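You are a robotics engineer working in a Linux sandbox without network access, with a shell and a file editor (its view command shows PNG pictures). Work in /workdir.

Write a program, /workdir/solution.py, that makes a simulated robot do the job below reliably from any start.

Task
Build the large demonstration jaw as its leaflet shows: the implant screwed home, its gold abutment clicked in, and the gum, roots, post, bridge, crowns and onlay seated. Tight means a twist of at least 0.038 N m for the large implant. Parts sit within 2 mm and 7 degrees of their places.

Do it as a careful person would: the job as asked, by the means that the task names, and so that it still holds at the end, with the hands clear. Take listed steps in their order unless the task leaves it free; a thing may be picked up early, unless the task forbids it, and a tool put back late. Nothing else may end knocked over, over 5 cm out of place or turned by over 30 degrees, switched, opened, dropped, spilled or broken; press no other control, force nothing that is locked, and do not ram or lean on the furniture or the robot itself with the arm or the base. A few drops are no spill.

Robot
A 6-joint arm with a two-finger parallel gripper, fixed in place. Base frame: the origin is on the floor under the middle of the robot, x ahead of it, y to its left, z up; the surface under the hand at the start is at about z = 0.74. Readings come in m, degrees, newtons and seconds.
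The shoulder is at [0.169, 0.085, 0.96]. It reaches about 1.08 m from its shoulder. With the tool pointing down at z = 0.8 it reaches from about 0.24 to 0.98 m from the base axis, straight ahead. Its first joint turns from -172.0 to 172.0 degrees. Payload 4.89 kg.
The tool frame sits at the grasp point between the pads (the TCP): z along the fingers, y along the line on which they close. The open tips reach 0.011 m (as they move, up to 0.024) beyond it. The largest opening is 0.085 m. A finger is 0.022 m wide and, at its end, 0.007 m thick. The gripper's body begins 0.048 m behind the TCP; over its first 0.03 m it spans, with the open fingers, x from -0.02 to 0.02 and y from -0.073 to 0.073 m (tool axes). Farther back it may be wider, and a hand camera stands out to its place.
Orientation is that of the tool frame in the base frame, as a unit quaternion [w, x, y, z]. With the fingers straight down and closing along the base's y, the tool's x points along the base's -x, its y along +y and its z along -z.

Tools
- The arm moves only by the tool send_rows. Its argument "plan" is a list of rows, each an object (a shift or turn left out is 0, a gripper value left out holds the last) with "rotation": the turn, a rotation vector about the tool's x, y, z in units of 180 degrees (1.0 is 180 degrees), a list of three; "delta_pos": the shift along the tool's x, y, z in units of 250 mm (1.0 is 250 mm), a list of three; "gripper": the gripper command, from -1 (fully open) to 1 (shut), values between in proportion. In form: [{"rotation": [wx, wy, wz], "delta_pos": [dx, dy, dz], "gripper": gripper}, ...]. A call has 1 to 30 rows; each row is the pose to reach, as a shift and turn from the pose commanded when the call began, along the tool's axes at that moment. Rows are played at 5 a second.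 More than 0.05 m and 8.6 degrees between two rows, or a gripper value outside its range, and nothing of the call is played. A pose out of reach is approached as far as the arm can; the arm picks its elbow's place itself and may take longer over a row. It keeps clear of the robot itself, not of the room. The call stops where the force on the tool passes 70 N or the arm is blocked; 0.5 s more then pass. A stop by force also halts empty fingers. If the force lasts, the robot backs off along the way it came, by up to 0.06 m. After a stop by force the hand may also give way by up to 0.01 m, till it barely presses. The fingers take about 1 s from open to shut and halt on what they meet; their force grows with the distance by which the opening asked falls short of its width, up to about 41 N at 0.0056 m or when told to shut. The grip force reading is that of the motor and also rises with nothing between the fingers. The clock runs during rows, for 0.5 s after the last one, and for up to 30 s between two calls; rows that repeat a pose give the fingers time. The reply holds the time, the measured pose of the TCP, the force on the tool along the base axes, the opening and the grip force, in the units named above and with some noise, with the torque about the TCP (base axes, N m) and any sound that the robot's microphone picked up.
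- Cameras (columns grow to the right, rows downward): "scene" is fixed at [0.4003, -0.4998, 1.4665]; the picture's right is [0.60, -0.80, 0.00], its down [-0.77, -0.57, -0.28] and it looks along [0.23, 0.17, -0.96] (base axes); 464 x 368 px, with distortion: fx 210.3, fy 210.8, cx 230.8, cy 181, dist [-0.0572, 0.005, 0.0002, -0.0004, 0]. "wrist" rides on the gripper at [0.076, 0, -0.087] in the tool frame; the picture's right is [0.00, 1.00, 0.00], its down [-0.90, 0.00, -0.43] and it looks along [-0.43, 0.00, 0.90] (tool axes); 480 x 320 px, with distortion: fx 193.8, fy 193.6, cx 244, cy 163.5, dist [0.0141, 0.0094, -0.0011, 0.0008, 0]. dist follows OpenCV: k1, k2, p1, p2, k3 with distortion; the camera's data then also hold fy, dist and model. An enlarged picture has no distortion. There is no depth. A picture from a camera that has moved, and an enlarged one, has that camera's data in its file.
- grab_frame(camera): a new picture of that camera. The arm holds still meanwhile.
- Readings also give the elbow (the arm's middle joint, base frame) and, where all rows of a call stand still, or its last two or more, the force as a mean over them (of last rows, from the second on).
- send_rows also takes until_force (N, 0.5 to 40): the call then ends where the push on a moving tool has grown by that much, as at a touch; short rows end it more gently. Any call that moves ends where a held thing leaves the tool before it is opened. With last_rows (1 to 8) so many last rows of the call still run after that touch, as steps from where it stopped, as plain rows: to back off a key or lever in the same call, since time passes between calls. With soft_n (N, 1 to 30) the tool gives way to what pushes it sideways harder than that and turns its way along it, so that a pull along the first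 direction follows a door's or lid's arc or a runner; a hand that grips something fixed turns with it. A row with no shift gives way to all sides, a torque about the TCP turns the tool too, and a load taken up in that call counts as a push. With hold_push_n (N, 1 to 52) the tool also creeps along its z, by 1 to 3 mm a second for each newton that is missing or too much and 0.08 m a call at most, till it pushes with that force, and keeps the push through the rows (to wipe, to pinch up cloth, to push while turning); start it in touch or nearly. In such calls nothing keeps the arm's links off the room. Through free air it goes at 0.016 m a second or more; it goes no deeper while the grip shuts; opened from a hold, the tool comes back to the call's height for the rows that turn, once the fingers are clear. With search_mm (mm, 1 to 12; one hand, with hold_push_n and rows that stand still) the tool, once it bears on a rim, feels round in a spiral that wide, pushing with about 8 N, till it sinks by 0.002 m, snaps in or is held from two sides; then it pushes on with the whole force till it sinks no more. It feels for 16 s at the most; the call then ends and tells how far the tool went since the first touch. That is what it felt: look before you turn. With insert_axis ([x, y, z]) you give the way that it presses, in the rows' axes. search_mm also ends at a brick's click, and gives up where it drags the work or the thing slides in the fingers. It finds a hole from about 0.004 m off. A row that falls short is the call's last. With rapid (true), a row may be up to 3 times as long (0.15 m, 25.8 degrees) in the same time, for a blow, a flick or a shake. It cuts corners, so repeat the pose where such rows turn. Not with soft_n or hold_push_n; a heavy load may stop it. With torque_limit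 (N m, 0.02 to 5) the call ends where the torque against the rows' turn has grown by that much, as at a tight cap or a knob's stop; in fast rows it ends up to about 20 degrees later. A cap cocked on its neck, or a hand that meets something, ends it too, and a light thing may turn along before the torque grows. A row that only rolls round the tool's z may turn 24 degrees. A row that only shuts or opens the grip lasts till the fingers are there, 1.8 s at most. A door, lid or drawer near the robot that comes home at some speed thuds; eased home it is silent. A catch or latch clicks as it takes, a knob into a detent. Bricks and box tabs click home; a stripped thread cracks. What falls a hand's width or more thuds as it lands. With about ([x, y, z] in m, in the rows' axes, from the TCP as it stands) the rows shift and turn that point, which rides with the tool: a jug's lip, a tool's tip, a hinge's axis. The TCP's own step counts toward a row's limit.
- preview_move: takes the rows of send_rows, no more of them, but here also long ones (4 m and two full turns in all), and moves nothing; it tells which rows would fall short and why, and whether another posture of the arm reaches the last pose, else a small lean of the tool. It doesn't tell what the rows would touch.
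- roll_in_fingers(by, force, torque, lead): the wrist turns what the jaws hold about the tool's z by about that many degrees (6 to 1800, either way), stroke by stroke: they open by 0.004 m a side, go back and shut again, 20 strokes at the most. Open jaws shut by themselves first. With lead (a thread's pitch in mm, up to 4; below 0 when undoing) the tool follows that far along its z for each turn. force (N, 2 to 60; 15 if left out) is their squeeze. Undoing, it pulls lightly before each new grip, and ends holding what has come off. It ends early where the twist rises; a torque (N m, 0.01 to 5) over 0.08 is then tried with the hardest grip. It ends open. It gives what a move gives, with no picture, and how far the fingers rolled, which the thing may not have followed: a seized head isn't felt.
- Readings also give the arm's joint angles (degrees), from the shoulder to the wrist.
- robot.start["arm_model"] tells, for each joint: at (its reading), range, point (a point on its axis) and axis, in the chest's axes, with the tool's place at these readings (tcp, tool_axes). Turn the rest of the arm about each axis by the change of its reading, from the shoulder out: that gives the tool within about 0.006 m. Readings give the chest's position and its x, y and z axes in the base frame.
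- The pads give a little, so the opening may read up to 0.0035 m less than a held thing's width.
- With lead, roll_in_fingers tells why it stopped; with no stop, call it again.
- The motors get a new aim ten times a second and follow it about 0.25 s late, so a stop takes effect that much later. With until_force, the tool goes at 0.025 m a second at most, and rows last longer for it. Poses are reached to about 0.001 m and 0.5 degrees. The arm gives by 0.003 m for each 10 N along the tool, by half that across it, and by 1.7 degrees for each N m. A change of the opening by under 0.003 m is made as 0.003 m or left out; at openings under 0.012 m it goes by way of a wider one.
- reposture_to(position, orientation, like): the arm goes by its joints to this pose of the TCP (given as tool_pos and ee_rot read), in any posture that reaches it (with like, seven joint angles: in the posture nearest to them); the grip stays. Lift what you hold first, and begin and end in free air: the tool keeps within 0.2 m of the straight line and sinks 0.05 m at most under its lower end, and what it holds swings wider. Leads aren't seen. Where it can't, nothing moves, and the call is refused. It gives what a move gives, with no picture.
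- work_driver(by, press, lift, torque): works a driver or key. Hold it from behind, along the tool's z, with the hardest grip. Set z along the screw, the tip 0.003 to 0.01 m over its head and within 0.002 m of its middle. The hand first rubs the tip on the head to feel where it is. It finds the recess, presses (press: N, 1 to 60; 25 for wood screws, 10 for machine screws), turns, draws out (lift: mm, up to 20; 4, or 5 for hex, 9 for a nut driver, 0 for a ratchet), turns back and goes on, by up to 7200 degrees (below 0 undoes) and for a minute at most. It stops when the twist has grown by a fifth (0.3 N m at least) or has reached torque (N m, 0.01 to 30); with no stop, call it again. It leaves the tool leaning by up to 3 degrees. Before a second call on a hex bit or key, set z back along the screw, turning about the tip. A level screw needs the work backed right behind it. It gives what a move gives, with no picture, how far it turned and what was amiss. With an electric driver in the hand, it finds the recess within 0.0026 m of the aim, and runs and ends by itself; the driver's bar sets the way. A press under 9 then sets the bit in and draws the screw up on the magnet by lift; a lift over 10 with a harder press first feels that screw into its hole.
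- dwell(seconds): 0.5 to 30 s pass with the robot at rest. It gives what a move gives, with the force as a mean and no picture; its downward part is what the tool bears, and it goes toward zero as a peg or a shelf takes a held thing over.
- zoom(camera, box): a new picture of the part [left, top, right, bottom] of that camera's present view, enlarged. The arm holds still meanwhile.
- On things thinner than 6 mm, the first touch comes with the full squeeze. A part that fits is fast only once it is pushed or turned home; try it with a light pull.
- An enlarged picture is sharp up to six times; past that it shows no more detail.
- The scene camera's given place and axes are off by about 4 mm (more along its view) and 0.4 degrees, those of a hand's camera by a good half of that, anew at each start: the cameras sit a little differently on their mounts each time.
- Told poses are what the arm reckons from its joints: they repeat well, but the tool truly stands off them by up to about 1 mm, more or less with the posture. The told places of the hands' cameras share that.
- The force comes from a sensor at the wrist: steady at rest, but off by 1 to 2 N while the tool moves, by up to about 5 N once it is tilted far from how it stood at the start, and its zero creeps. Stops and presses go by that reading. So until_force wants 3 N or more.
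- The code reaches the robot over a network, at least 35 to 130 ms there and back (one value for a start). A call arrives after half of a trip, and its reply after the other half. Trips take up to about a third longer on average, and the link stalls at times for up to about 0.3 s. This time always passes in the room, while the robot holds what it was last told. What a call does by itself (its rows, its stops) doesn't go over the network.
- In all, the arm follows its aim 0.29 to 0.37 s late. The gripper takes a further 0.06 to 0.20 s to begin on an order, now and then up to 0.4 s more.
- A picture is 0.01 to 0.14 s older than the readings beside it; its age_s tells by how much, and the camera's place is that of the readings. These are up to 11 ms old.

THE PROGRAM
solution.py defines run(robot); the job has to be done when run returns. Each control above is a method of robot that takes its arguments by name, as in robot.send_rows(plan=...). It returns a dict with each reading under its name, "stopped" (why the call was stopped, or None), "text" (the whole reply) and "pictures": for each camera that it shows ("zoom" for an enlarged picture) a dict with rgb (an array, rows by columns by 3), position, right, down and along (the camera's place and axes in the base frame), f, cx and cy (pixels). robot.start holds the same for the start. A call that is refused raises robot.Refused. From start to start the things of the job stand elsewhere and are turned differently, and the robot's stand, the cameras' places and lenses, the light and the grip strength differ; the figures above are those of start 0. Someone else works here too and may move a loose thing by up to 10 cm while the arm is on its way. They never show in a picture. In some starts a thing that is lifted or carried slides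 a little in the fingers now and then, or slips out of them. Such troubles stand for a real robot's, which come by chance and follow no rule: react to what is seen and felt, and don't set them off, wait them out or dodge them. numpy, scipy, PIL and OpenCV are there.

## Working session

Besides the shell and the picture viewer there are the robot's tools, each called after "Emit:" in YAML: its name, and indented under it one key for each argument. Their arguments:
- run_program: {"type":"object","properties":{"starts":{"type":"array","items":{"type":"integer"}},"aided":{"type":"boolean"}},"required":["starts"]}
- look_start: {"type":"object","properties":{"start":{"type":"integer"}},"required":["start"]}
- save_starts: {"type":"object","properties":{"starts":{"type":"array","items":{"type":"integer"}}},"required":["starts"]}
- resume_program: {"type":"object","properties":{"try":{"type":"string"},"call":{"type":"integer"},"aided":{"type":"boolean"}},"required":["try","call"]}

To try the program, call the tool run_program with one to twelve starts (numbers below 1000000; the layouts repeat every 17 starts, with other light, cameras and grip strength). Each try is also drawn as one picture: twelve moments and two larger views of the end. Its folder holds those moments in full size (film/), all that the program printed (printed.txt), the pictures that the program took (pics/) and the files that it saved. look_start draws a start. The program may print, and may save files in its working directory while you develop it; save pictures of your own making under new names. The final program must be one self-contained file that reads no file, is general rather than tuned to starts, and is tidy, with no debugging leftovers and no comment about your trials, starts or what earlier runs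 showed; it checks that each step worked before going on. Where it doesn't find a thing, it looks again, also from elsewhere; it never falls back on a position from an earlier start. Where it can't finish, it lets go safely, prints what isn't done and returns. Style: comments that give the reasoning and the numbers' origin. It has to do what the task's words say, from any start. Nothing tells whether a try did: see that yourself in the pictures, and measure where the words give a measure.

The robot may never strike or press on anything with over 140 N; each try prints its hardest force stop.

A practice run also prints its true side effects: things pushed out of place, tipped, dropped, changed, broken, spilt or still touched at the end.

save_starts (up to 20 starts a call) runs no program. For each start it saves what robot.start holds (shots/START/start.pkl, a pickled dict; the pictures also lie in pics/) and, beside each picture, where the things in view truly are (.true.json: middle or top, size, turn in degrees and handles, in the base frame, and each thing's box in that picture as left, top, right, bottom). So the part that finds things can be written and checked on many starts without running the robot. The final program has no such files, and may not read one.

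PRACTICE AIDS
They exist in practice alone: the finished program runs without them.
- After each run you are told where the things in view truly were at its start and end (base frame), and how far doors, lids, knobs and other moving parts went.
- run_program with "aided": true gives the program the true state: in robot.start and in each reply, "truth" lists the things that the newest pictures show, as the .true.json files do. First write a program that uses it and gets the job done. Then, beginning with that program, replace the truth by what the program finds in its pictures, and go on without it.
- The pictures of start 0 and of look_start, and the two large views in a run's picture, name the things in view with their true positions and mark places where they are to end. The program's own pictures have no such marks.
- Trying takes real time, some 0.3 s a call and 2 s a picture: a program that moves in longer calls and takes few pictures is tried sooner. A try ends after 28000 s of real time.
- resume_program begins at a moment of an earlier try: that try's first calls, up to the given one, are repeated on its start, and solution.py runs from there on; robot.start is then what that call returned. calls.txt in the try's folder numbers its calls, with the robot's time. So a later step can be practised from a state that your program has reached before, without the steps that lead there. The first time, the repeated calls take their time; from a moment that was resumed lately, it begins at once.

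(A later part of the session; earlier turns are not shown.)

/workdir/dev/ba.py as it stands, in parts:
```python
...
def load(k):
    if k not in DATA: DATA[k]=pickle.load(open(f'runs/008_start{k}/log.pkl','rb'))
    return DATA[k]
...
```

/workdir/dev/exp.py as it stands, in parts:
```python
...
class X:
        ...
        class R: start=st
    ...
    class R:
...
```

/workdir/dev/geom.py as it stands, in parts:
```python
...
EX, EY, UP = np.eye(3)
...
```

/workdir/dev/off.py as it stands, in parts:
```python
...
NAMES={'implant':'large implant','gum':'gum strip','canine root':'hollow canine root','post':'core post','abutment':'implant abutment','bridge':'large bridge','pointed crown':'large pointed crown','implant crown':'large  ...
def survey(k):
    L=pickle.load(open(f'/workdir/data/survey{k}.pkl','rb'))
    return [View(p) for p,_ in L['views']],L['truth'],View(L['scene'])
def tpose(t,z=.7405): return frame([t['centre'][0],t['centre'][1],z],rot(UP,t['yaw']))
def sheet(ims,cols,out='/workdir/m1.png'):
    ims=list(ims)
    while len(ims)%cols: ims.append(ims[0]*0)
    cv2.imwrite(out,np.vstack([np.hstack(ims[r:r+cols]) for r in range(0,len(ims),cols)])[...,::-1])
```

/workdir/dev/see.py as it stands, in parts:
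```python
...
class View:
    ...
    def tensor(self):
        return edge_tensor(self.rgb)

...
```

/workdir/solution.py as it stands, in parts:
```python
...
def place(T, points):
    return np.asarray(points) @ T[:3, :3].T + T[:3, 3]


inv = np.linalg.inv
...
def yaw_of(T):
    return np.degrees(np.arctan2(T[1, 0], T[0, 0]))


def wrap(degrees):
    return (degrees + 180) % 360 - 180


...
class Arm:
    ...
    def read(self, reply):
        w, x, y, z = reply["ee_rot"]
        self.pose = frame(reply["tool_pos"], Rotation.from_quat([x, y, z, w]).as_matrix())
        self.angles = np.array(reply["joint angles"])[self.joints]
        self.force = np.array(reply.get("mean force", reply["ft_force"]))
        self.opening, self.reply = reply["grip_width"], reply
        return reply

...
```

```bash
cd /workdir; cat dev/exp.py dev/off.py
```

```text
import pickle
NAMES={'implant':'large implant','gum':'gum strip','canine root':'hollow canine root','post':'core post','abutment':'implant abutment','bridge':'large bridge','pointed crown':'large pointed crown','implant crown':'large implant crown','onlay':'molar onlay','block':'demonstration jaw block','rack':'root rack'}
np.set_printoptions(precision=2,suppress=True,linewidth=200)
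class X:
    def __init__(s,robot):
        s.robot=robot; s.arm=Arm(robot); s.parts=kit(); s.P={p.name:p for p in s.parts}; s.block=Part('block',BLOCK); s.rack=Part('rack',RACK)
        w=robot.start['pictures'].get('wrist'); s.mount=np.eye(4); s.truth={}; s.held=None; s.log=[]
        s.cam=frame([.076,0,-.087],np.c_[[0,1,0],[-.903,0,-.43],[-.43,0,.903]]); s.note(robot.start)
        st=pickle.load(open('/workdir/shots/1/start.pkl','rb')) if w is None else robot.start
        class R: start=st
        s.cam=inv(Arm(R).pose)@View(st['pictures']['wrist']).told
    def note(s,r): s.truth.update({t['name']:t for t in r.get('truth',[])})
    def t(s,p): return s.truth.get(NAMES.get(p.name,p.name))
    def zoom(s,shape,pose,margin=.008):
        q=place(inv(s.arm.pose@s.cam),place(pose,shape.points)); uv=[244,163.5]+193.8*q[:,:2]/q[:,2:]; m=margin*193.8/q[:,2].min()
        lo,hi=uv.min(0)-m,uv.max(0)+m; half=np.array([1.5,1])*np.clip(((hi-lo)/2/[1.5,1]).max(),27,160); c=np.clip((lo+hi)/2,half,[480,320]-half)
        r=s.robot.zoom(camera='wrist',box=[int(round(x)) for x in (*(c-half),*(c+half))]); s.note(r)
        new=View(r['pictures']['zoom']).told@inv(s.cam); print('      settle',(new[:3,3]-s.arm.pose[:3,3])*1000) if np.linalg.norm(new[:3,3]-s.arm.pose[:3,3])>.0004 else 0; s.arm.pose=new
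        v=View(r['pictures']['zoom'],s.mount,[(hand_shape(round(s.arm.opening/MM)),s.arm.pose)]); s.last=(r['pictures']['zoom'],s.arm.pose,s.arm.opening); return v
    def others(s,part): return [p.body for p in s.parts+[s.block,s.rack] if p is not part and p.pose is not None and (p is not s.held)]+([(s.held.shape,s.arm.pose@s.grip)] if s.held and s.held is not part else [])
    def show(s,name,shape,pose,views):
        ims=[]
        for v in views:
            im=np.clip(v.rgb[:,:,::-1]*1.4,0,255).astype(np.uint8).copy()
            for u in outline(shape,pose,v,(),200)[1]: cv2.circle(im,tuple((u*8).astype(int)),6,(255,0,0),-1,cv2.LINE_AA,3)
            ims.append(im)
        s.n=getattr(s,'n',0)+1; cv2.imwrite(f'v{s.n:03d}_{name.replace(" ","_")}.png',np.hstack(ims))
    def calibrate(s):
        b=s.t(s.block); B=frame([*b['centre'][:2],.7405],rot(UP,b['yaw'])); V=[]
        for yaw in (0,90,180):
            R=B[:3,:3]@rot(UP,yaw)@DOWN
            for back in ((.03,) if yaw!=90 else (.076,0)):
                s.arm.travel(frame(place(B,[0,0,.14])-R@[back,0,0],R),.88,OPEN); V.append(s.zoom(BLOCK,B,.015))
        B=fit(BLOCK,B,V,reaches=(6,4,3),count=300)
        B,s.mount=fit(BLOCK,B,V,spread=(10,10,5,.01,.01,10),reaches=(4,3,2,1.4,1,.7,.5,.5),mount=s.mount,count=300)
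        B=frame(B[:3,3],rot(UP,yaw_of(B)))
        s.block.pose=B; s.table=B[2,3]; print('block',B[:3,3]*1000,yaw_of(B),support(BLOCK,B,V),'mount',s.mount[:3,3]*1000,angle_of(s.mount)); s.show('block',BLOCK,B,V)
    def rel(s,part,pose=None):
        T=inv(s.block.pose)@(part.pose if pose is None else pose); return T[:3,3]*1000,np.degrees(Rotation.from_matrix(T[:3,:3]).as_rotvec())
    def hover_look(s,part,T,opening,spread,back=.06,reaches=REACHES):
        V=[]
        for side in (-.07,0):
            s.arm.travel(T@frame([side,0,-back]),.88 if side else 0,opening); V.append(s.zoom(*part.body))
        part.pose=fit(part.shape,part.pose,V,s.others(part),spread,reaches); print(part.name,'seen',*s.rel(part),'support %.2f'%support(*part.body,V,s.others(part))); s.show(part.name,*part.body,V)
        for v in V: s.log.append((part.name,'seen',v.rgb,v.pose,v.f,v.centre,part.pose,s.block.pose))
        return V
    def G(s,part,az=0,tilt=0,lat=0):
        R=rot(UP,az)@DOWN@rot(EY,tilt); w=part.widths[1 if az%180==0 else 0]
        return frame(UP*part.grip-R@[lat,0,tip_reach(w)-part.depth],R),w
    def inhand(s):
        part=s.held; v=s.zoom(part.shape,s.arm.pose@s.grip); T=s.arm.pose@s.grip
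        T2=fit(part.shape,T,[v],(),(3,.3,2,.5,8,.7),axes=s.arm.pose[:3,:3]); T2=part.like(T2,T); d=inv(s.arm.pose)@T2
        print('  in hand: change',(d[:3,3]-s.grip[:3,3])*1000,np.degrees(Rotation.from_matrix(d[:3,:3]@s.grip[:3,:3].T).as_rotvec()),'support %.2f'%support(part.shape,T2,[v]),'opening %.1f'%(s.arm.opening*1000)); s.show('held',part.shape,T2,[v]); s.grip=d
        s.log.append((part.name,'held',v.rgb,v.pose,v.f,v.centre,T2,s.arm.pose))
    def pick(s,part,G,w,shut=0):
        a=s.arm; T=part.pose@G
        a.line(T@frame([0,0,-.025]),rest=1); st=a.line(T,step=.004,rest=1,until_force=4); print('  down',st,(a.pose[:3,3]-T[:3,3])*1000)
        a.set_opening(shut); print('  grip %.1f of %.1f'%(a.opening*1000,w*1000),a.reply['finger_force'],a.force)
        s.held=part; s.grip=inv(a.pose)@part.pose; s.grip[1,3]=inv(G)[1,3]
        a.line(shifted(a.aim,UP*.02),step=.01); print('  lift',a.line(shifted(a.aim,UP*.04),step=.02,rest=1)); s.inhand()
    def put(s,target,over=.04,past=.002,force=4):
        a=s.arm; part=s.held
        a.travel(shifted(target,UP*over)@inv(s.grip),.89); s.inhand()
        a.line(shifted(target,UP*over)@inv(s.grip),rest=1); a.line(shifted(target,UP*(over-.006))@inv(s.grip),step=.003,rest=1)
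        print('  off',((a.pose@s.grip)[:3,3]-target[:3,3])*1000,angle_of(inv(a.pose@s.grip)@target))
        st=a.line(shifted(target,-UP*past)@inv(s.grip),step=.003,rest=1,until_force=force)
        print('  put',st,((a.pose@s.grip)[:3,3]-target[:3,3])*1000,a.force,a.reply['text'][-150:] if 'sound' in a.reply['text'] else '')
    def release(s,back=.06):
        a=s.arm; part=s.held; part.pose=a.pose@s.grip; s.held=None
        a.set_opening(a.opening+.012); a.line(a.aim@frame([0,0,-.02]),step=.01); a.line(a.aim@frame([0,0,.02-back]))
    def upright(s,part,z=None):
        t=s.t(part); part.pose=frame([*t['centre'][:2],s.table if z is None else z],rot(UP,t['yaw']))
    def best_az(s,part,target,azs=(0,180)):
        return min((az for az in azs if s.arm.solve(part.pose@s.G(part,az)[0]) is not None and s.arm.solve(target@s.G(part,az)[0]) is not None),key=lambda az:abs(s.arm.solve(part.pose@s.G(part,az)[0])[5]))
def resume(robot,k,folder):
    st=pickle.load(open(f'/workdir/shots/{k}/start.pkl','rb')); print('start keys',list(robot.start))
    class R:
        start={**st,**{a:b for a,b in robot.start.items() if a not in('chest position','chest axes')}}
        def __getattr__(s,n): return getattr(robot,n)
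    s=X(R()); D=pickle.load(open(f'/workdir/runs/{folder}/state.pkl','rb'))
    s.mount,s.block.pose,s.rack.pose,s.grip,aim,s.table,truth=D[:7]; s.truth={**truth,**s.truth}
    if len(D)>7:
        for p in s.parts: p.pose=D[7][p.name]
    return s
def save(s): pickle.dump((s.mount,s.block.pose,s.rack.pose,getattr(s,'grip',None),s.arm.aim,s.table,s.truth,{p.name:p.pose for p in s.parts}),open('state.pkl','wb'))
import pickle,sys,time
for f in ('head','geom','shapes','see','find','arm','parts'): exec(open(f'/workdir/dev/{f}.py').read())
np.set_printoptions(precision=2,suppress=True,linewidth=200)
NAMES={'implant':'large implant','gum':'gum strip','canine root':'hollow canine root','post':'core post','abutment':'implant abutment','bridge':'large bridge','pointed crown':'large pointed crown','implant crown':'large implant crown','onlay':'molar onlay','block':'demonstration jaw block','rack':'root rack'}
def survey(k):
    L=pickle.load(open(f'/workdir/data/survey{k}.pkl','rb'))
    return [View(p) for p,_ in L['views']],L['truth'],View(L['scene'])
def tpose(t,z=.7405): return frame([t['centre'][0],t['centre'][1],z],rot(UP,t['yaw']))
def sheet(ims,cols,out='/workdir/m1.png'):
    ims=list(ims)
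    while len(ims)%cols: ims.append(ims[0]*0)
    cv2.imwrite(out,np.vstack([np.hstack(ims[r:r+cols]) for r in range(0,len(ims),cols)])[...,::-1])
```

```bash
cd /workdir; cat dev/e1.py; ls runs shots data; cat runs/019*/printed.txt | head -120; cat dev/vs.py dev/mont.py; ls runs/011* | head -30
```

```text
def run(robot):
    s=resume(robot,1,'018_start1'); a=s.arm
    p=s.held=s.P['implant crown']; target=s.block.pose@p.seat
    s.grip=inv(min((s.G(p,az)[0] for az in (0,180)),key=lambda G:angle_of(inv(target@G)@a.pose))); s.inhand()
    print(*s.rel(p,a.pose@s.grip),'tool',*s.rel(p,a.pose))
    for k in range(12):
        a.line(shifted(a.aim,-UP*.002),rest=1); r=a.read(robot.dwell(seconds=1))
        print(*s.rel(p,a.pose@s.grip),s.block.pose[:3,:3].T@a.force,s.block.pose[:3,:3].T@r['moment'])
        if k in (3,6,9): s.inhand()
        if a.force[2]>12: break
    s.inhand()
data:
survey0.pkl
survey1.pkl
survey10.pkl
survey11.pkl
survey12.pkl
survey13.pkl
survey14.pkl
survey15.pkl
survey16.pkl
survey2.pkl
survey3.pkl
survey4.pkl
survey5.pkl
survey6.pkl
survey7.pkl
survey8.pkl
survey9.pkl

runs:
002_start1
003_start0
004_start0
005_start0
006_start0
007_start1
008_start13
008_start14
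008_start5
009_start13
010_start13
011_start0
011_start1
011_start2
011_start3
011_start4
011_start5
011_start6
011_start7
011_start8
012_start0
012_start10
012_start11
012_start12
012_start13
012_start14
012_start15
012_start16
012_start2
012_start6
012_start8
012_start9
013_start1
014_start1
015_start1
016_start1
017_start1
018_start1
019_start1

shots:
0
1
10
11
12
13
14
15
16
2
3
4
5
6
7
8
9
start keys ['stopped', 'text', 'time_s', 'tool_pos', 'ee_rot', 'ft_force', 'moment', 'grip_width', 'finger_force', 'joint angles', 'elbow', "joints allow a turn about the tool's z of", 'chest position', 'chest axes', 'truth', 'pictures', 'arm_model']
      settle [-0.76 -1.84 -0.15]
  in hand: change [-0.09 -0.72  1.49] [ 0.02  1.2  -0.16] support 0.78 opening 26.8
[-44.05  -1.12  85.32] [ 0.14 -1.39 -0.12] tool [-44.06  -1.91 114.55] [-179.87    0.43   -0.3 ]
[-45.63  -0.14  83.47] [ 0.33 -1.38 -0.17] [-0.13  0.13  0.76] [-0.02  0.    0.  ]
[-45.62  -0.04  81.47] [ 0.33 -1.38 -0.17] [-0.4  -0.27  0.28] [ 0.03 -0.03  0.01]
[-45.64  -0.24  80.27] [ 0.33 -1.38 -0.17] [-0.24  0.4   2.4 ] [-0.01 -0.06  0.  ]
[-45.53  -0.15  80.27] [ 0.33 -1.38 -0.17] [-0.88 -0.25  7.27] [-0.04 -0.01  0.01]
      settle [-0.89 -1.5  -0.43]
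  in hand: change [ 0.14 -0.13 -0.6 ] [ 0.03 -1.95 -0.26] support 0.82 opening 26.8
[-45.21   0.21  80.77] [0.46 0.65 0.1 ] [-1.3  -1.05 11.4 ] [-0.06  0.01  0.01]
[-44.99   0.23  80.58] [0.53 0.41 0.1 ] [ 0.07 -0.96 15.19] [ 0.01 -0.    0.  ]
      settle [-0.8  -1.27 -0.28]
  in hand: change [-0.27 -0.05 -0.32] [-0.01 -2.02 -0.12] support 0.83 opening 26.8
import cv2,numpy as np,glob,sys
# usage: vs.py folder cols width [pattern...] : tiles the program's v*.png overlays
fs=sorted(f for p in (sys.argv[4:] or ['v*']) for f in glob.glob(sys.argv[1]+'/'+p+'.png')); cols,w=int(sys.argv[2]),int(sys.argv[3]); T=[]
for f in fs:
    im=cv2.imread(f)
    for x in range(0,im.shape[1],480):
        t=cv2.resize(im[:,x:x+480],(w,w*2//3),interpolation=cv2.INTER_AREA); cv2.putText(t,f.split('/')[-1][:-4],(3,12),0,.4,(0,255,255),1); T.append(t)
while len(T)%cols: T.append(T[0]*0)
cv2.imwrite('/workdir/m1.png',np.vstack([np.hstack(T[r:r+cols]) for r in range(0,len(T),cols)]))
import cv2,numpy as np,glob,sys
# usage: mont.py out cols width rot files...
out,cols,w,rot=sys.argv[1],int(sys.argv[2]),int(sys.argv[3]),int(sys.argv[4])
fs=sys.argv[5:]
ims=[cv2.imread(x) for x in fs]
h=int(w*ims[0].shape[0]/ims[0].shape[1])
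ims=[cv2.resize(i,(w,h),interpolation=cv2.INTER_AREA) for i in ims]
if rot: ims=[np.ascontiguousarray(i[::-1,::-1]) for i in ims][::-1]; fs=fs[::-1]
for i,f in zip(ims,fs): cv2.putText(i,f.split('/')[-1][:-4],(3,12),0,0.4,(0,255,255),1)
while len(ims)%cols: ims.append(np.zeros_like(ims[0]))
cv2.imwrite(out,np.vstack([np.hstack(ims[r:r+cols]) for r in range(0,len(ims),cols)]))
runs/011_start0:
calls.txt
film
film.png
pics
printed.txt
solution.py

runs/011_start1:
calls.txt
film
film.png
log.pkl
pics
printed.txt
solution.py

runs/011_start2:
calls.txt
film
film.png
pics
printed.txt
solution.py

runs/011_start3:
calls.txt
film
film.png
log.pkl
```

View /workdir/start0/pics/000_scene.png

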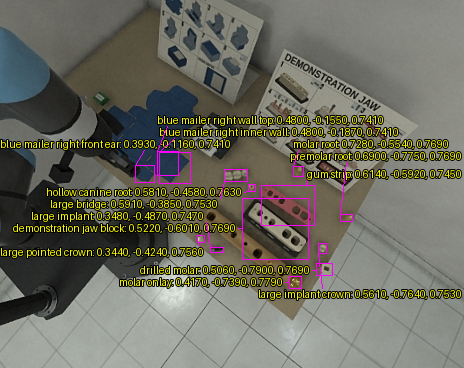

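```bash
cd /workdir; cat > /tmp/t.py <<'E'
exec(open('/workdir/dev/off.py').read())
ims=[]
for k in range(17):
    V,T,S=survey(k)
    T={t['name']:t for t in T} if isinstance(T,list) else T
    B=tpose(T[NAMES['block']])
    if k==0: print([ (n,np.round(place(inv(B),t['centre'])*1000),t['size']) for n,t in T.items()])
    s=f"{k}: B {B[:2,3]} yaw {yaw_of(B):.0f} | "
    for n in ['rack','gum','implant','canine root','premolar root','molar root','drilled molar','bridge','pointed crown','implant crown']:
        t=T.get(NAMES.get(n,n))
        if t is None: s+=n[:4]+' - '; continue
        p=place(inv(B),t['centre'])*1000
        s+=f"{n[:4]}({p[0]:.0f},{p[1]:.0f},{wrap(t['yaw']-yaw_of(B)):.0f}"+(f",t{t['tilt']:.0f}" if t.get('tilt',0)>3 else '')+") "
    print(s)
    ims.append(cv2.resize(S.rgb,(400,266),interpolation=cv2.INTER_AREA))
sheet(ims,4)
E
python3 /tmp/t.py; cat runs/011_start1/solution.py | tail -40
```

```text
    def travel(self, T, level, opening=None):
        """Through free air to T, crossing with the TCP at this level or higher. The tool turns as it would
        on a move by joints, which keeps the last joint within its stops."""
        goal = self.solve(T)
        if goal is None:
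            raise Trouble("a pose is out of reach")
        start, end = self.aim[:3, 3], T[:3, 3]
        over = [np.r_[p[:2], max(p[2], level)] for p in (start, end)]
        count = int(np.ceil(max(np.linalg.norm(over[1] - over[0]) / 0.04, np.abs(goal - self.angles).max() / 7, 1)))
        turns = [self.forward(self.angles + (goal - self.angles) * k / count)[0][:3, :3] for k in range(1, count)]
        corners = [self.aim, frame(over[0], self.aim[:3, :3])]
        corners += [frame(over[0] + (over[1] - over[0]) * (k + 1) / count, R) for k, R in enumerate(turns)]
        corners += [frame(over[1], T[:3, :3]), T]
        poses = []
        for a, b in zip(corners, corners[1:]):
            count = int(np.ceil(max(np.linalg.norm(b[:3, 3] - a[:3, 3]) / 0.045, angle_of(inv(a) @ b) / 8.3) - 1e-3))
            poses += [between(a, b, k / count) for k in range(1, count + 1)]
        stopped = self.play(poses + [T], opening)
        if stopped:
            raise Trouble(f"the arm was stopped on its way ({stopped})")

    def set_opening(self, opening):
        self.play([self.aim] * 3, opening)
import pickle
def run(robot):
    a=Arm(robot); T={t['name']:t for t in robot.start['truth']}
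    b=T['demonstration jaw block']; B=frame([*b['centre'][:2],.74],rot(UP,b['yaw']))
    log={'scene':robot.zoom(camera='scene',box=[0,0,464,368])['pictures']['zoom'],'views':[]}
    R=B[:3,:3]@rot(UP,90)@DOWN
    for i,y in enumerate((-.22,-.08,.06)):
        for x in (-.2,0,.2)[::1-2*(i%2)]:
            for shrink in (1,.85,.7,.5):
                P=frame(place(B,[x*shrink,y,.30])-R@[.076,0,-.087],R)
                if a.solve(P) is not None: break
            a.travel(P,.95)
            for box in ([20,20,250,173],[238,20,468,173]):
                r=robot.zoom(camera='wrist',box=box); T.update({t['name']:t for t in r['truth']})
                log['views'].append((r['pictures']['zoom'],a.pose))
    log['truth']=T
    pickle.dump(log,open('log.pkl','wb'))Traceback (most recent call last):
  File "/tmp/t.py", line 7, in <module>
    if k==0: print([ (n,np.round(place(inv(B),t['centre'])*1000),t['size']) for n,t in T.items()])
                                                                 ~^^^^^^^^
KeyError: 'size'
```

View /workdir/m1.png

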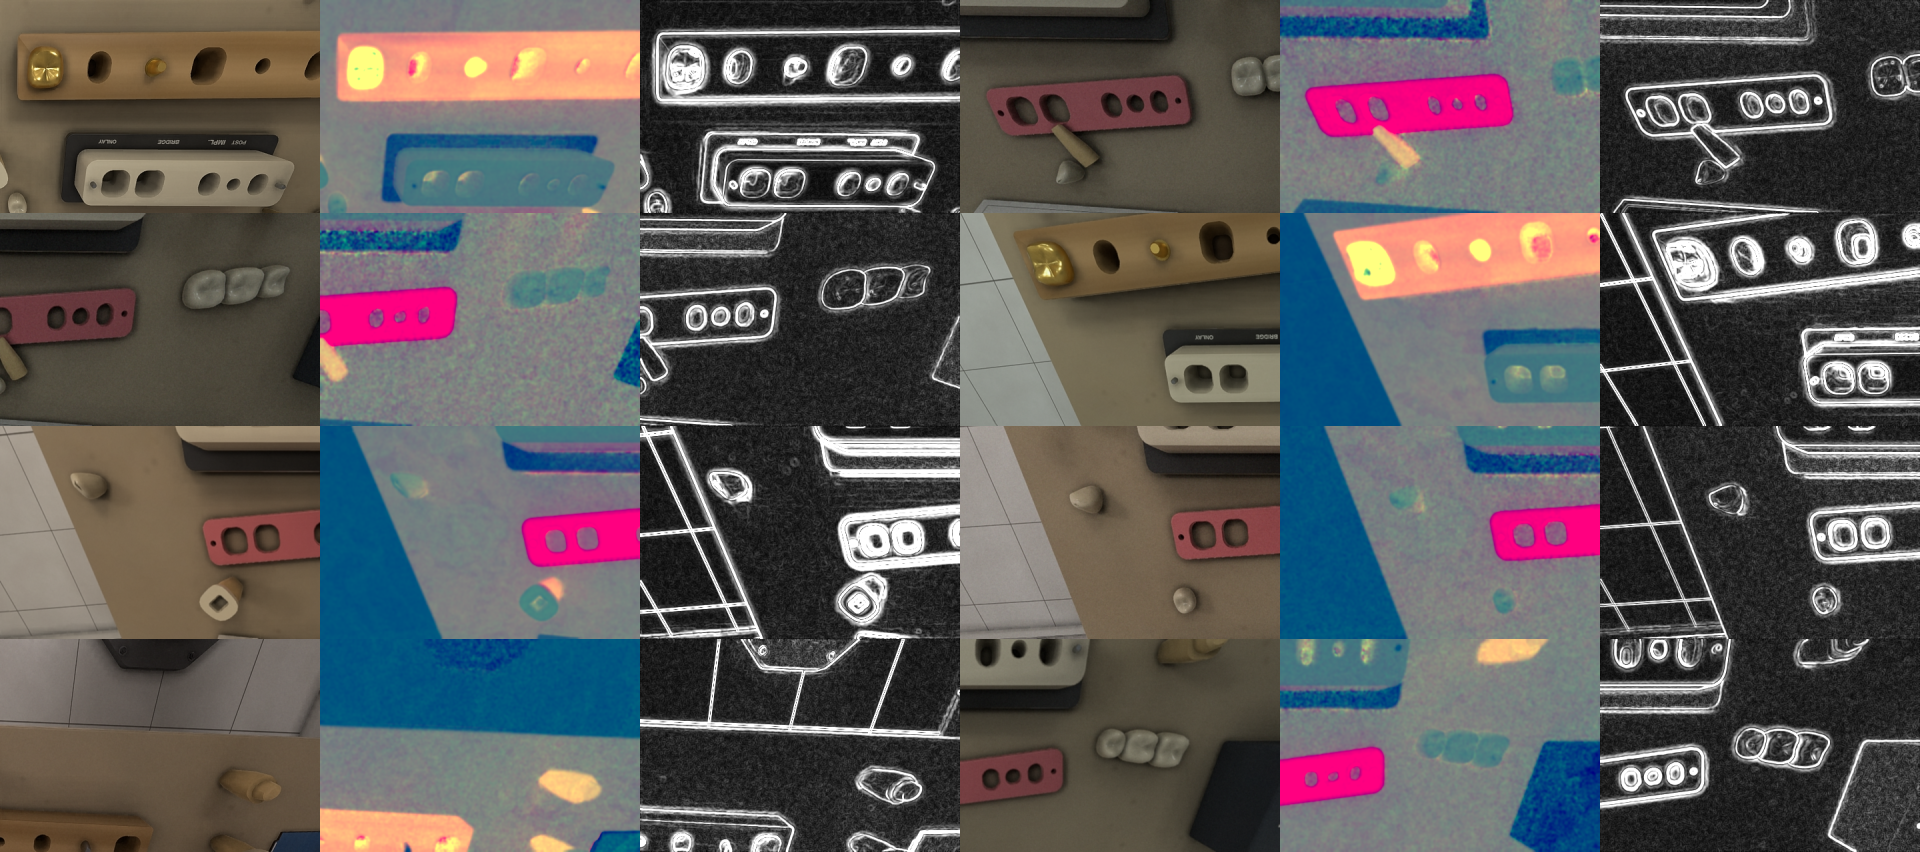

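```bash
cd /workdir; sed -i "s/,t\['size'\])/,t.get('size'))/" /tmp/t.py; python3 /tmp/t.py
```

```text
[('demonstration jaw block', array([ 0.,  0., 28.]), [0.224, 0.08, 0.059]), ('gum strip', array([-11.,  92.,   4.]), [0.198, 0.046, 0.009]), ('hollow canine root', array([-144.,   56.,   22.]), [0.014, 0.019, 0.046]), ('premolar root', array([171., 171.,  28.]), [0.017, 0.021, 0.059]), ('molar root', array([-51., 205.,  28.]), [0.024, 0.026, 0.059]), ('drilled molar', array([189., -13.,  28.]), [0.03, 0.032, 0.059]), ('core post', array([-142., -103.,   35.]), [0.01, 0.014, 0.026]), ('molar onlay', array([ 140., -103.,   38.]), [0.031, 0.033, 0.02]), ('large bridge', array([-217.,   65.,   12.]), [0.085, 0.033, 0.026]), ('large pointed crown', array([-174., -181.,   15.]), [0.022, 0.025, 0.031]), ('large implant crown', array([162.,  42.,  12.]), [0.022, 0.027, 0.026]), ('large implant', array([-111., -176.,    6.]), [0.015, 0.015, 0.043]), ('implant abutment', array([  46., -103.,   38.]), [0.015, 0.015, 0.022]), ('blue mailer right front ear', array([-483., -137.,    0.]), None), ('blue mailer right inner wall', array([-413.,  -49.,    0.]), None), ('blue mailer right wall top', array([-445.,  -50.,    0.]), None), ('root rack', array([ -24., -103.,   17.]), [0.376, 0.052, 0.036]), ('address label', array([-358.,   94.,   74.]), [0.092, 0.098, 0.0]), ('demonstration jaw leaflet', array([-85., 342., 132.]), [0.42, 0.193, 0.265]), ('label feeder', array([-358.,  128.,   36.]), [0.12, 0.118, 0.075])]
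0: B [ 0.52 -0.6 ] yaw -91 | rack(-24,-103,0) gum(-11,92,4) impl(-111,-176,77,t84) cani(-144,56,75) prem(171,171,97) mola(-51,205,-151) dril(189,-13,20) brid(-217,65,-133) poin(-174,-181,-92) impl(162,42,-169) 
1: B [ 0.62 -0.38] yaw -86 | rack(42,-105,-4) gum(60,102,-5) impl(-90,145,178,t84) cani(-195,-111,109) prem(88,-172,-65) mola(-112,-155,-121) dril(-177,139,168) brid(-223,-29,19) poin(5,-166,27) impl(214,-2,133) 
2: B [0.33 0.68] yaw -49 | rack(-25,-92,4) gum(-21,112,7) impl(17,128,-159,t63) cani(-147,-22,-82) prem(136,179,141) mola(-221,92,-70) dril(-166,146,-114) brid(-295,-62,164) poin(-13,-153,8) impl(31,197,32) 
3: B [ 0.49 -0.52] yaw -94 | rack(9,-119,3) gum(-1,91,4) impl(168,-184,161,t84) cani(33,-190,-92) prem(183,-13,-126) mola(-16,-192,-90) dril(-243,-31,104) brid(-182,37,-91) poin(173,62,161) impl(94,164,-165) 
4: B [ 0.6  -0.45] yaw -92 | rack(30,-126,2) gum(23,89,2) impl(-245,-55,-153,t84) cani(222,-174,-102) prem(55,-79,-62) mola(-195,-126,-31) dril(-160,102,-89) brid(-175,-23,-91) poin(44,152,152) impl(122,-191,11) 
5: B [ 0.59 -0.41] yaw -95 | rack(25,-116,5) gum(6,98,5) impl(-90,-212,-84,t84) cani(34,-71,7) prem(-181,-199,-90) mola(-240,-156,-175) dril(83,154,-139) brid(-192,90,-45) poin(206,54,-65) impl(186,-162,-94) 
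6: B [ 0.63 -0.48] yaw -96 | rack(1,-120,6) gum(-15,104,6) impl(-118,-216,-52,t82) cani(-176,-75,-180) prem(94,133,93) mola(-153,95,115) dril(-246,-21,-109) brid(-284,-162,7) poin(2,202,-24) impl(114,179,-174) 
7: B [ 0.58 -0.44] yaw -88 | rack(37,-92,-3) gum(-18,116,-1) impl(119,115,159,t84) cani(-13,196,-105) prem(40,-161,141) mola(-241,-153,-41) dril(-257,-75,-64) brid(-213,18,-140) poin(162,175,155) impl(221,-169,-73) 
8: B [ 0.69 -0.5 ] yaw -88 | rack(-32,-121,-2) gum(-25,94,-2) impl(-38,158,-136,t84) cani(-82,-74,-29) prem(-151,-186,-134) mola(-159,81,-95) dril(-163,-8,-75) brid(-316,-135,-74) poin(10,-184,9) impl(143,76,-177) 
9: B [ 0.67 -0.39] yaw -84 | rack(-23,-101,-6) gum(-15,122,-5) impl(-215,111,-135,t84) cani(-316,48,94) prem(189,57,34) mola(-67,-156,-109) dril(-265,-129,-133) brid(-171,8,-75) poin(138,161,69) impl(165,111,-114) 
10: B [ 0.61 -0.46] yaw -88 | rack(35,-98,-1) gum(42,104,4) impl(130,-168,-141,t84) cani(-145,5,63) prem(164,21,15) mola(-12,192,77) dril(-113,-163,148) brid(-250,-26,132) poin(175,-35,-137) impl(199,97,79) 
11: B [ 0.6  -0.42] yaw -91 | rack(-64,-87,1) gum(-23,100,4) impl(125,-150,-70,t84) cani(3,137,-102,t99) prem(68,-183,-86) mola(-224,-3,-178) dril(-172,-6,148) brid(-208,67,7) poin(18,167,-135) impl(-106,-174,121) 
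12: B [ 0.52 -0.55] yaw -97 | rack(33,-95,7) gum(2,116,10) impl(180,169,132,t84) cani(217,-23,-77) prem(91,-136,-71) mola(174,-141,95) dril(56,-92,7) brid(-183,77,64) poin(-53,-180,-164) impl(254,-132,118) 
13: B [ 0.54 -0.47] yaw -96 | rack(21,-114,6) gum(5,118,4) impl(-213,72,118,t84) cani(-48,-184,-152) prem(108,-169,88) mola(-178,-78,-73) dril(-158,101,142) brid(-237,-85,107) poin(196,-160,-161) impl(-64,172,-88) 
14: B [ 0.56 -0.38] yaw -93 | rack(50,-87,3) gum(1,92,7) impl(-99,194,-178,t84) cani(111,160,125) prem(-41,-140,27) mola(192,-145,131) dril(40,-148,-88) brid(-166,98,-101) poin(31,228,114) impl(157,97,72) 
15: B [ 0.58 -0.51] yaw -91 | rack(13,-111,1) gum(78,114,-11) impl(58,151,84,t64) cani(-90,167,-73) prem(42,-68,-70) mola(18,-168,24) dril(126,-184,153) brid(-251,-128,55) poin(197,-38,-163) impl(232,-124,21) 
16: B [ 0.69 -0.47] yaw -90 | rack(-0,-115,0) gum(-9,113,8) impl(-116,-68,179,t84) cani(141,-61,-146) prem(179,-178,145) mola(-190,-7,94) dril(160,26,-30) brid(-181,76,174) poin(140,94,137) impl(128,-179,158) 
```

View /workdir/m1.png

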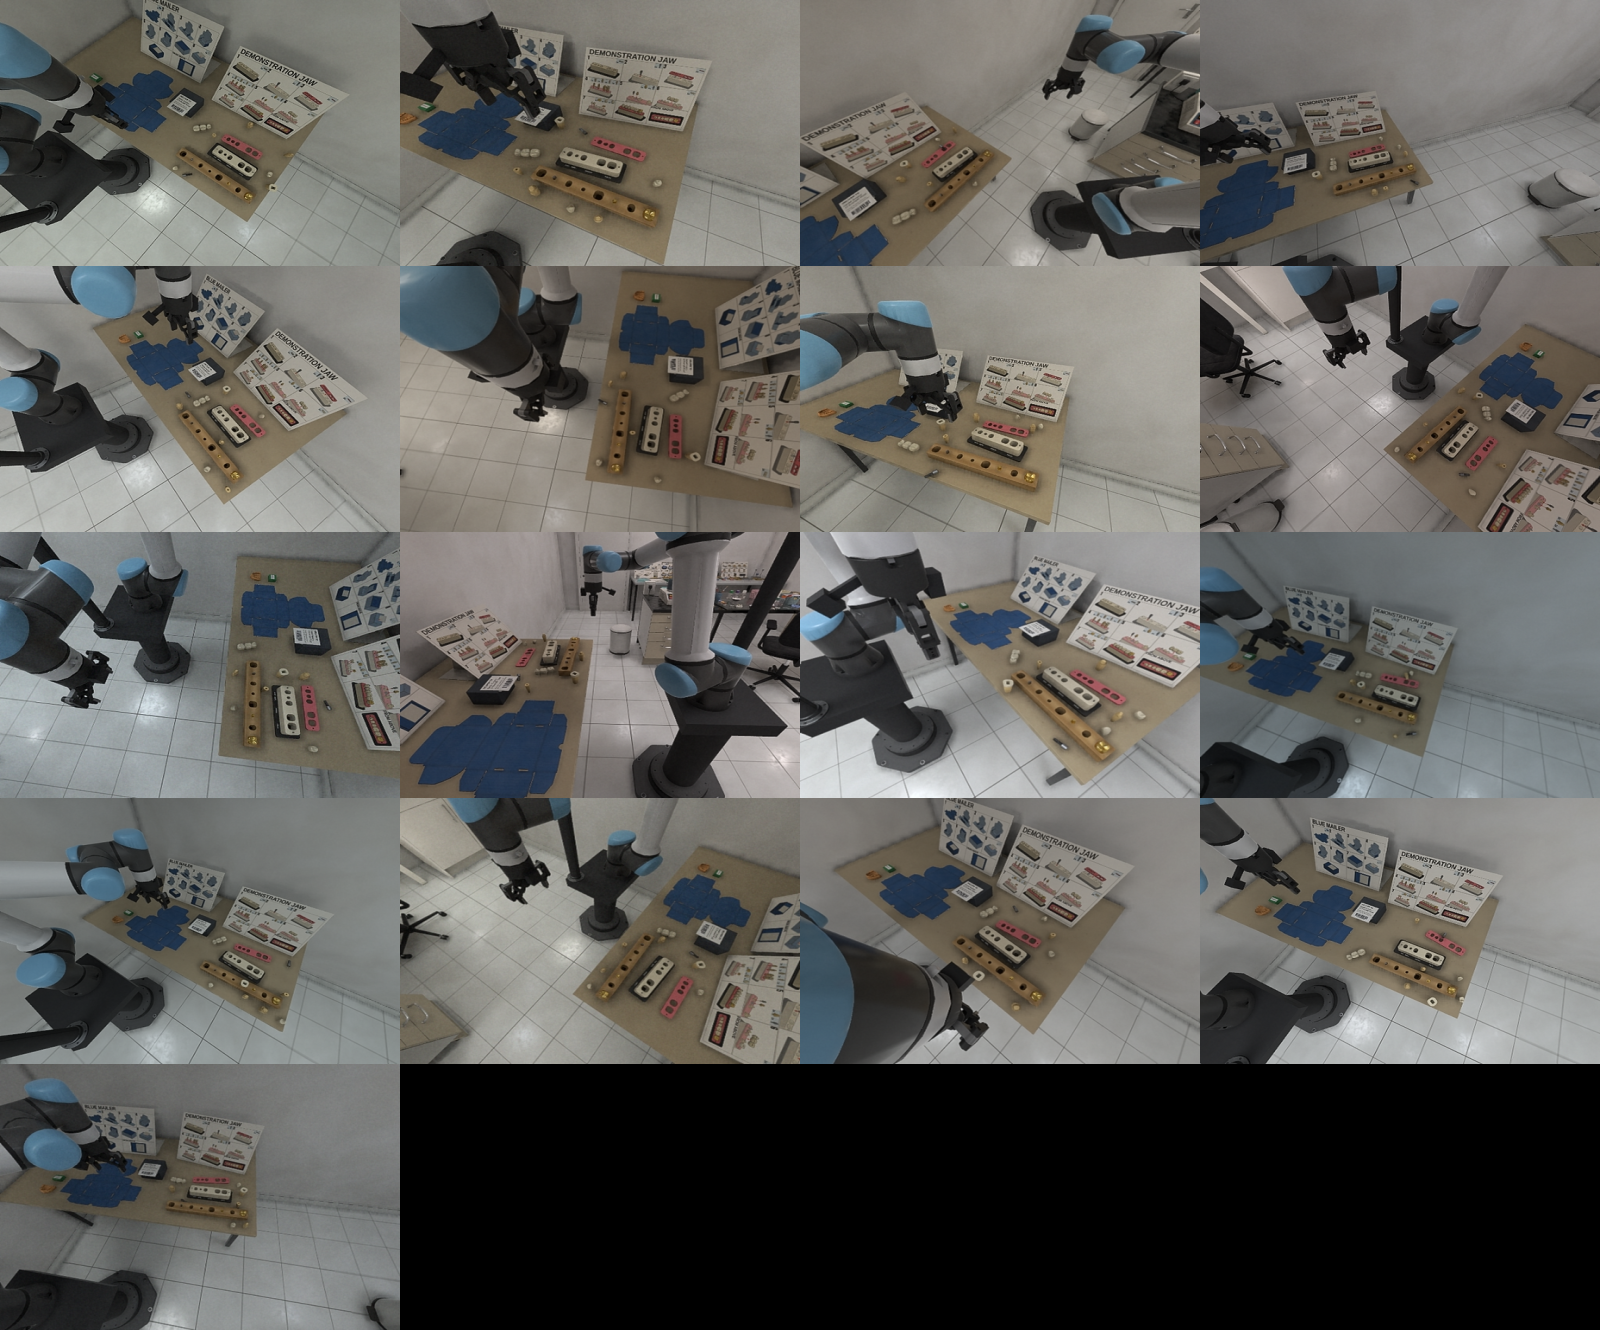

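```bash
cd /workdir; cat > /tmp/t.py <<'E'
exec(open('/workdir/dev/off.py').read())
import json,glob
for k in range(17):
    V,T,S=survey(k)
    T0={}
    for f in glob.glob(f'shots/{k}/pics/*.true.json'):
        d=json.load(open(f)); d=d if isinstance(d,list) else d.get('things',d)
        for t in d: T0[t['name']]=t
    B=tpose(T[NAMES['block']])
    for n,t in T0.items():
        if n in T and 'centre' in t:
            d=np.linalg.norm(np.array(t['centre'])-T[n]['centre'])
            if d>.0025: print(k,n,place(inv(B),t['centre'])*1000,t.get('yaw'),t.get('tilt'),'->',place(inv(B),T[n]['centre'])*1000,T[n].get('yaw'),T[n].get('tilt'))
    for n in ('demonstration jaw leaflet','label feeder'):
        t=T.get(n) or T0.get(n)
        if t: print('    ',k,n,place(inv(B),t['centre'])*1000,wrap(t['yaw']-yaw_of(B)),t['size'])
E
python3 /tmp/t.py; cat runs/011_start1/calls.txt | head -20
```

```text
     0 demonstration jaw leaflet [-84.97 341.57 132.5 ] 2.0 [0.42, 0.193, 0.265]
     0 label feeder [-358.28  127.77   36.5 ] 1.0 [0.12, 0.118, 0.075]
     1 demonstration jaw leaflet [ 49.91 355.38 132.5 ] 5.0 [0.42, 0.193, 0.265]
     1 label feeder [-270.97  153.28   36.5 ] -4.0 [0.12, 0.118, 0.075]
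     2 demonstration jaw leaflet [-130.14  330.43  132.5 ] 2.0 [0.42, 0.193, 0.265]
     2 label feeder [-370.56  119.4    36.5 ] 4.0 [0.12, 0.118, 0.075]
     3 demonstration jaw leaflet [-74.47 319.58 132.5 ] 2.0 [0.42, 0.193, 0.265]
     3 label feeder [-332.02   89.06   36.5 ] 4.0 [0.12, 0.118, 0.075]
     4 demonstration jaw leaflet [-37.8  308.87 132.5 ] -3.0 [0.42, 0.193, 0.265]
     4 label feeder [-307.62   98.32   36.5 ] 2.0 [0.12, 0.118, 0.075]
     5 demonstration jaw leaflet [-91.31 332.31 132.5 ] -6.0 [0.42, 0.193, 0.265]
     5 label feeder [-324.09   90.1    36.5 ] 5.0 [0.12, 0.118, 0.075]
     6 demonstration jaw leaflet [-47.   341.96 132.5 ] 2.0 [0.42, 0.193, 0.265]
     6 label feeder [-345.34   90.4    36.5 ] 6.0 [0.12, 0.118, 0.075]
     7 demonstration jaw leaflet [ 43.41 354.7  132.5 ] 1.0 [0.42, 0.193, 0.265]
     7 label feeder [-290.28  140.22   36.5 ] -2.0 [0.12, 0.118, 0.075]
     8 demonstration jaw leaflet [-91.35 335.39 132.5 ] 6.0 [0.42, 0.193, 0.265]
     8 label feeder [-353.8   126.42   36.5 ] -2.0 [0.12, 0.118, 0.075]
     9 demonstration jaw leaflet [ -1.67 318.92 132.5 ] -10.0 [0.42, 0.193, 0.265]
     9 label feeder [-326.22  168.02   36.5 ] -6.0 [0.12, 0.118, 0.075]
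     10 demonstration jaw leaflet [-26.13 369.14 132.5 ] 11.0 [0.42, 0.193, 0.265]
     10 label feeder [-313.68  158.04   36.5 ] -2.0 [0.12, 0.118, 0.075]
     11 demonstration jaw leaflet [-69.52 315.83 132.5 ] -4.0 [0.42, 0.193, 0.265]
     11 label feeder [-372.85  102.51   36.5 ] 1.0 [0.12, 0.118, 0.075]
     12 demonstration jaw leaflet [-38.28 303.6  132.5 ] 5.0 [0.42, 0.193, 0.265]
     12 label feeder [-323.51   99.31   36.5 ] 7.0 [0.12, 0.118, 0.075]
     13 demonstration jaw leaflet [-121.8  317.   132.5] 11.0 [0.42, 0.193, 0.265]
     13 label feeder [-331.78   85.79   36.5 ] 6.0 [0.12, 0.118, 0.075]
     14 demonstration jaw leaflet [-70.87 358.78 132.5 ] 1.0 [0.42, 0.193, 0.265]
     14 label feeder [-292.3   131.88   36.5 ] 3.0 [0.12, 0.118, 0.075]
     15 demonstration jaw leaflet [-78.87 335.67 132.5 ] 3.0 [0.42, 0.193, 0.265]
     15 label feeder [-321.13  119.41   36.5 ] 1.0 [0.12, 0.118, 0.075]
     16 demonstration jaw leaflet [-16.  332.  132.5] -12.0 [0.42, 0.193, 0.265]
     16 label feeder [-330.   121.    36.5] 0.0 [0.12, 0.118, 0.075]
1 0.1 s zoom
2 2.1 s send_rows
3 2.2 s zoom
4 2.3 s zoom
5 4.4 s send_rows
6 4.5 s zoom
7 4.6 s zoom
8 6.8 s send_rows
9 6.9 s zoom
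10 7.0 s zoom
11 8.8 s send_rows
12 8.9 s zoom
13 9.0 s zoom
14 11.0 s send_rows
15 11.1 s zoom
16 11.2 s zoom
17 13.3 s send_rows
18 13.4 s zoom
19 13.5 s zoom
20 15.3 s send_rows
```

```bash
cd /workdir
cat > dev/table.py <<'E'


class Table:
    """A height map of the table around the block. It holds what isn't a piece of the kit; those are added from
    their shapes when asked for."""
    CELL, CELLS = 0.002, 620

    def __init__(self, centre):
        self.level = centre[2]
        self.corner = centre - np.array([1, 1, 0]) * self.CELL * self.CELLS / 2
        self.bare = np.zeros((self.CELLS,) * 2, bool)
        self.heights = np.zeros(self.bare.shape, np.float32)

    def cells(self, points):
        index = np.clip(np.round((points[..., :2] - self.corner[:2]) / self.CELL), 0, self.CELLS - 1).astype(int)
        return index[..., 1], index[..., 0]

    def point(self, column, row):
        return self.corner + self.CELL * np.array([column, row, 0])

    def to_pixels(self, view, height):
        """The homography from cells at this height to the view's pixels."""
        K = np.array([[view.f, 0, view.centre[0]], [0, view.f, view.centre[1]], [0, 0, 1]])
        return K @ view.R.T @ np.c_[self.CELL * EX, self.CELL * EY, self.corner + height * UP - view.eye]

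    def redraw(self, view, image, height=0.0):
        return cv2.warpPerspective(image, self.to_pixels(view, height), self.bare.shape,
                                   flags=cv2.INTER_NEAREST | cv2.WARP_INVERSE_MAP)

    def spread(self, cells):
        """For each cell, the distance to the nearest of these."""
        return cv2.distanceTransform(np.uint8(~cells), cv2.DIST_L2, 5) * self.CELL

    def drawn(self, bodies):
        heights = np.zeros_like(self.heights)
        for shape, pose in bodies:
            points = place(pose, shape.cloud)
            np.maximum.at(heights, self.cells(points), points[:, 2] - self.level)
        return cv2.morphologyEx(heights, cv2.MORPH_CLOSE, np.ones((3, 3)))

    def carve(self, views):
        """Where a camera sees the bare table, all along that ray is free. The table is known by its tint, which is
        the commonest around the block."""
        middle = slice(self.CELLS // 2 - 100, self.CELLS // 2 + 100)
        tints = np.vstack([self.redraw(view, view.tint)[middle, middle].reshape(-1, 2) for view in views])
        tint = np.median(tints[tints.any(1)], 0)
        plain = []
        for view in views:
            like = np.all(np.abs(view.tint - tint) < [0.12, 0.05], -1)
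            smooth = cv2.GaussianBlur(view.tensor[..., 2], (0, 0), 1) < 4 ** 2
            _, labels, stats, _ = cv2.connectedComponentsWithStats(np.uint8(like & smooth), connectivity=4)
            plain.append(np.uint8(like & smooth & (stats[labels, cv2.CC_STAT_AREA] > 1500)))
        self.plain = plain
        self.bare = sum(self.redraw(view, mask) for view, mask in zip(views, plain)) > 0
        self.hull = np.zeros(self.bare.shape, np.float32)
        taken = ~self.bare
        for height in np.r_[0:0.1:0.005, 0.1:0.3:0.01]:
            taken &= sum(self.redraw(view, mask, height) for view, mask in zip(views, plain)) == 0
            self.hull[taken] = height + 0.005
E
sed -i "s/'arm','parts')/'arm','parts','table')/" dev/off.py
cat > /tmp/t.py <<'E'
exec(open('/workdir/dev/off.py').read())
ims=[]
for k in map(int,sys.argv[1:]):
    V,T,S=survey(k); B=tpose(T[NAMES['block']])
    t=Table(B[:3,3]); t0=time.time(); t.carve(V); print(time.time()-t0)
    im=cv2.applyColorMap(np.uint8(np.clip(t.hull/.15*255,0,255)),cv2.COLORMAP_TURBO)[...,::-1].copy(); im[t.bare]=255
    M=cv2.getRotationMatrix2D((310,310),yaw_of(B),1.2); im=cv2.warpAffine(im,M,(620,620),flags=cv2.INTER_NEAREST)[::-1][90:530]
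    ims.append(im)
sheet(ims,3)
E
python3 /tmp/t.py 0 2 4 5 9 11 12 14 15
```

```text
1.0810930728912354
1.041304588317871
0.9889926910400391
1.0139119625091553
1.0064771175384521
0.9626929759979248
0.9613606929779053
1.056678295135498
1.0533618927001953
```

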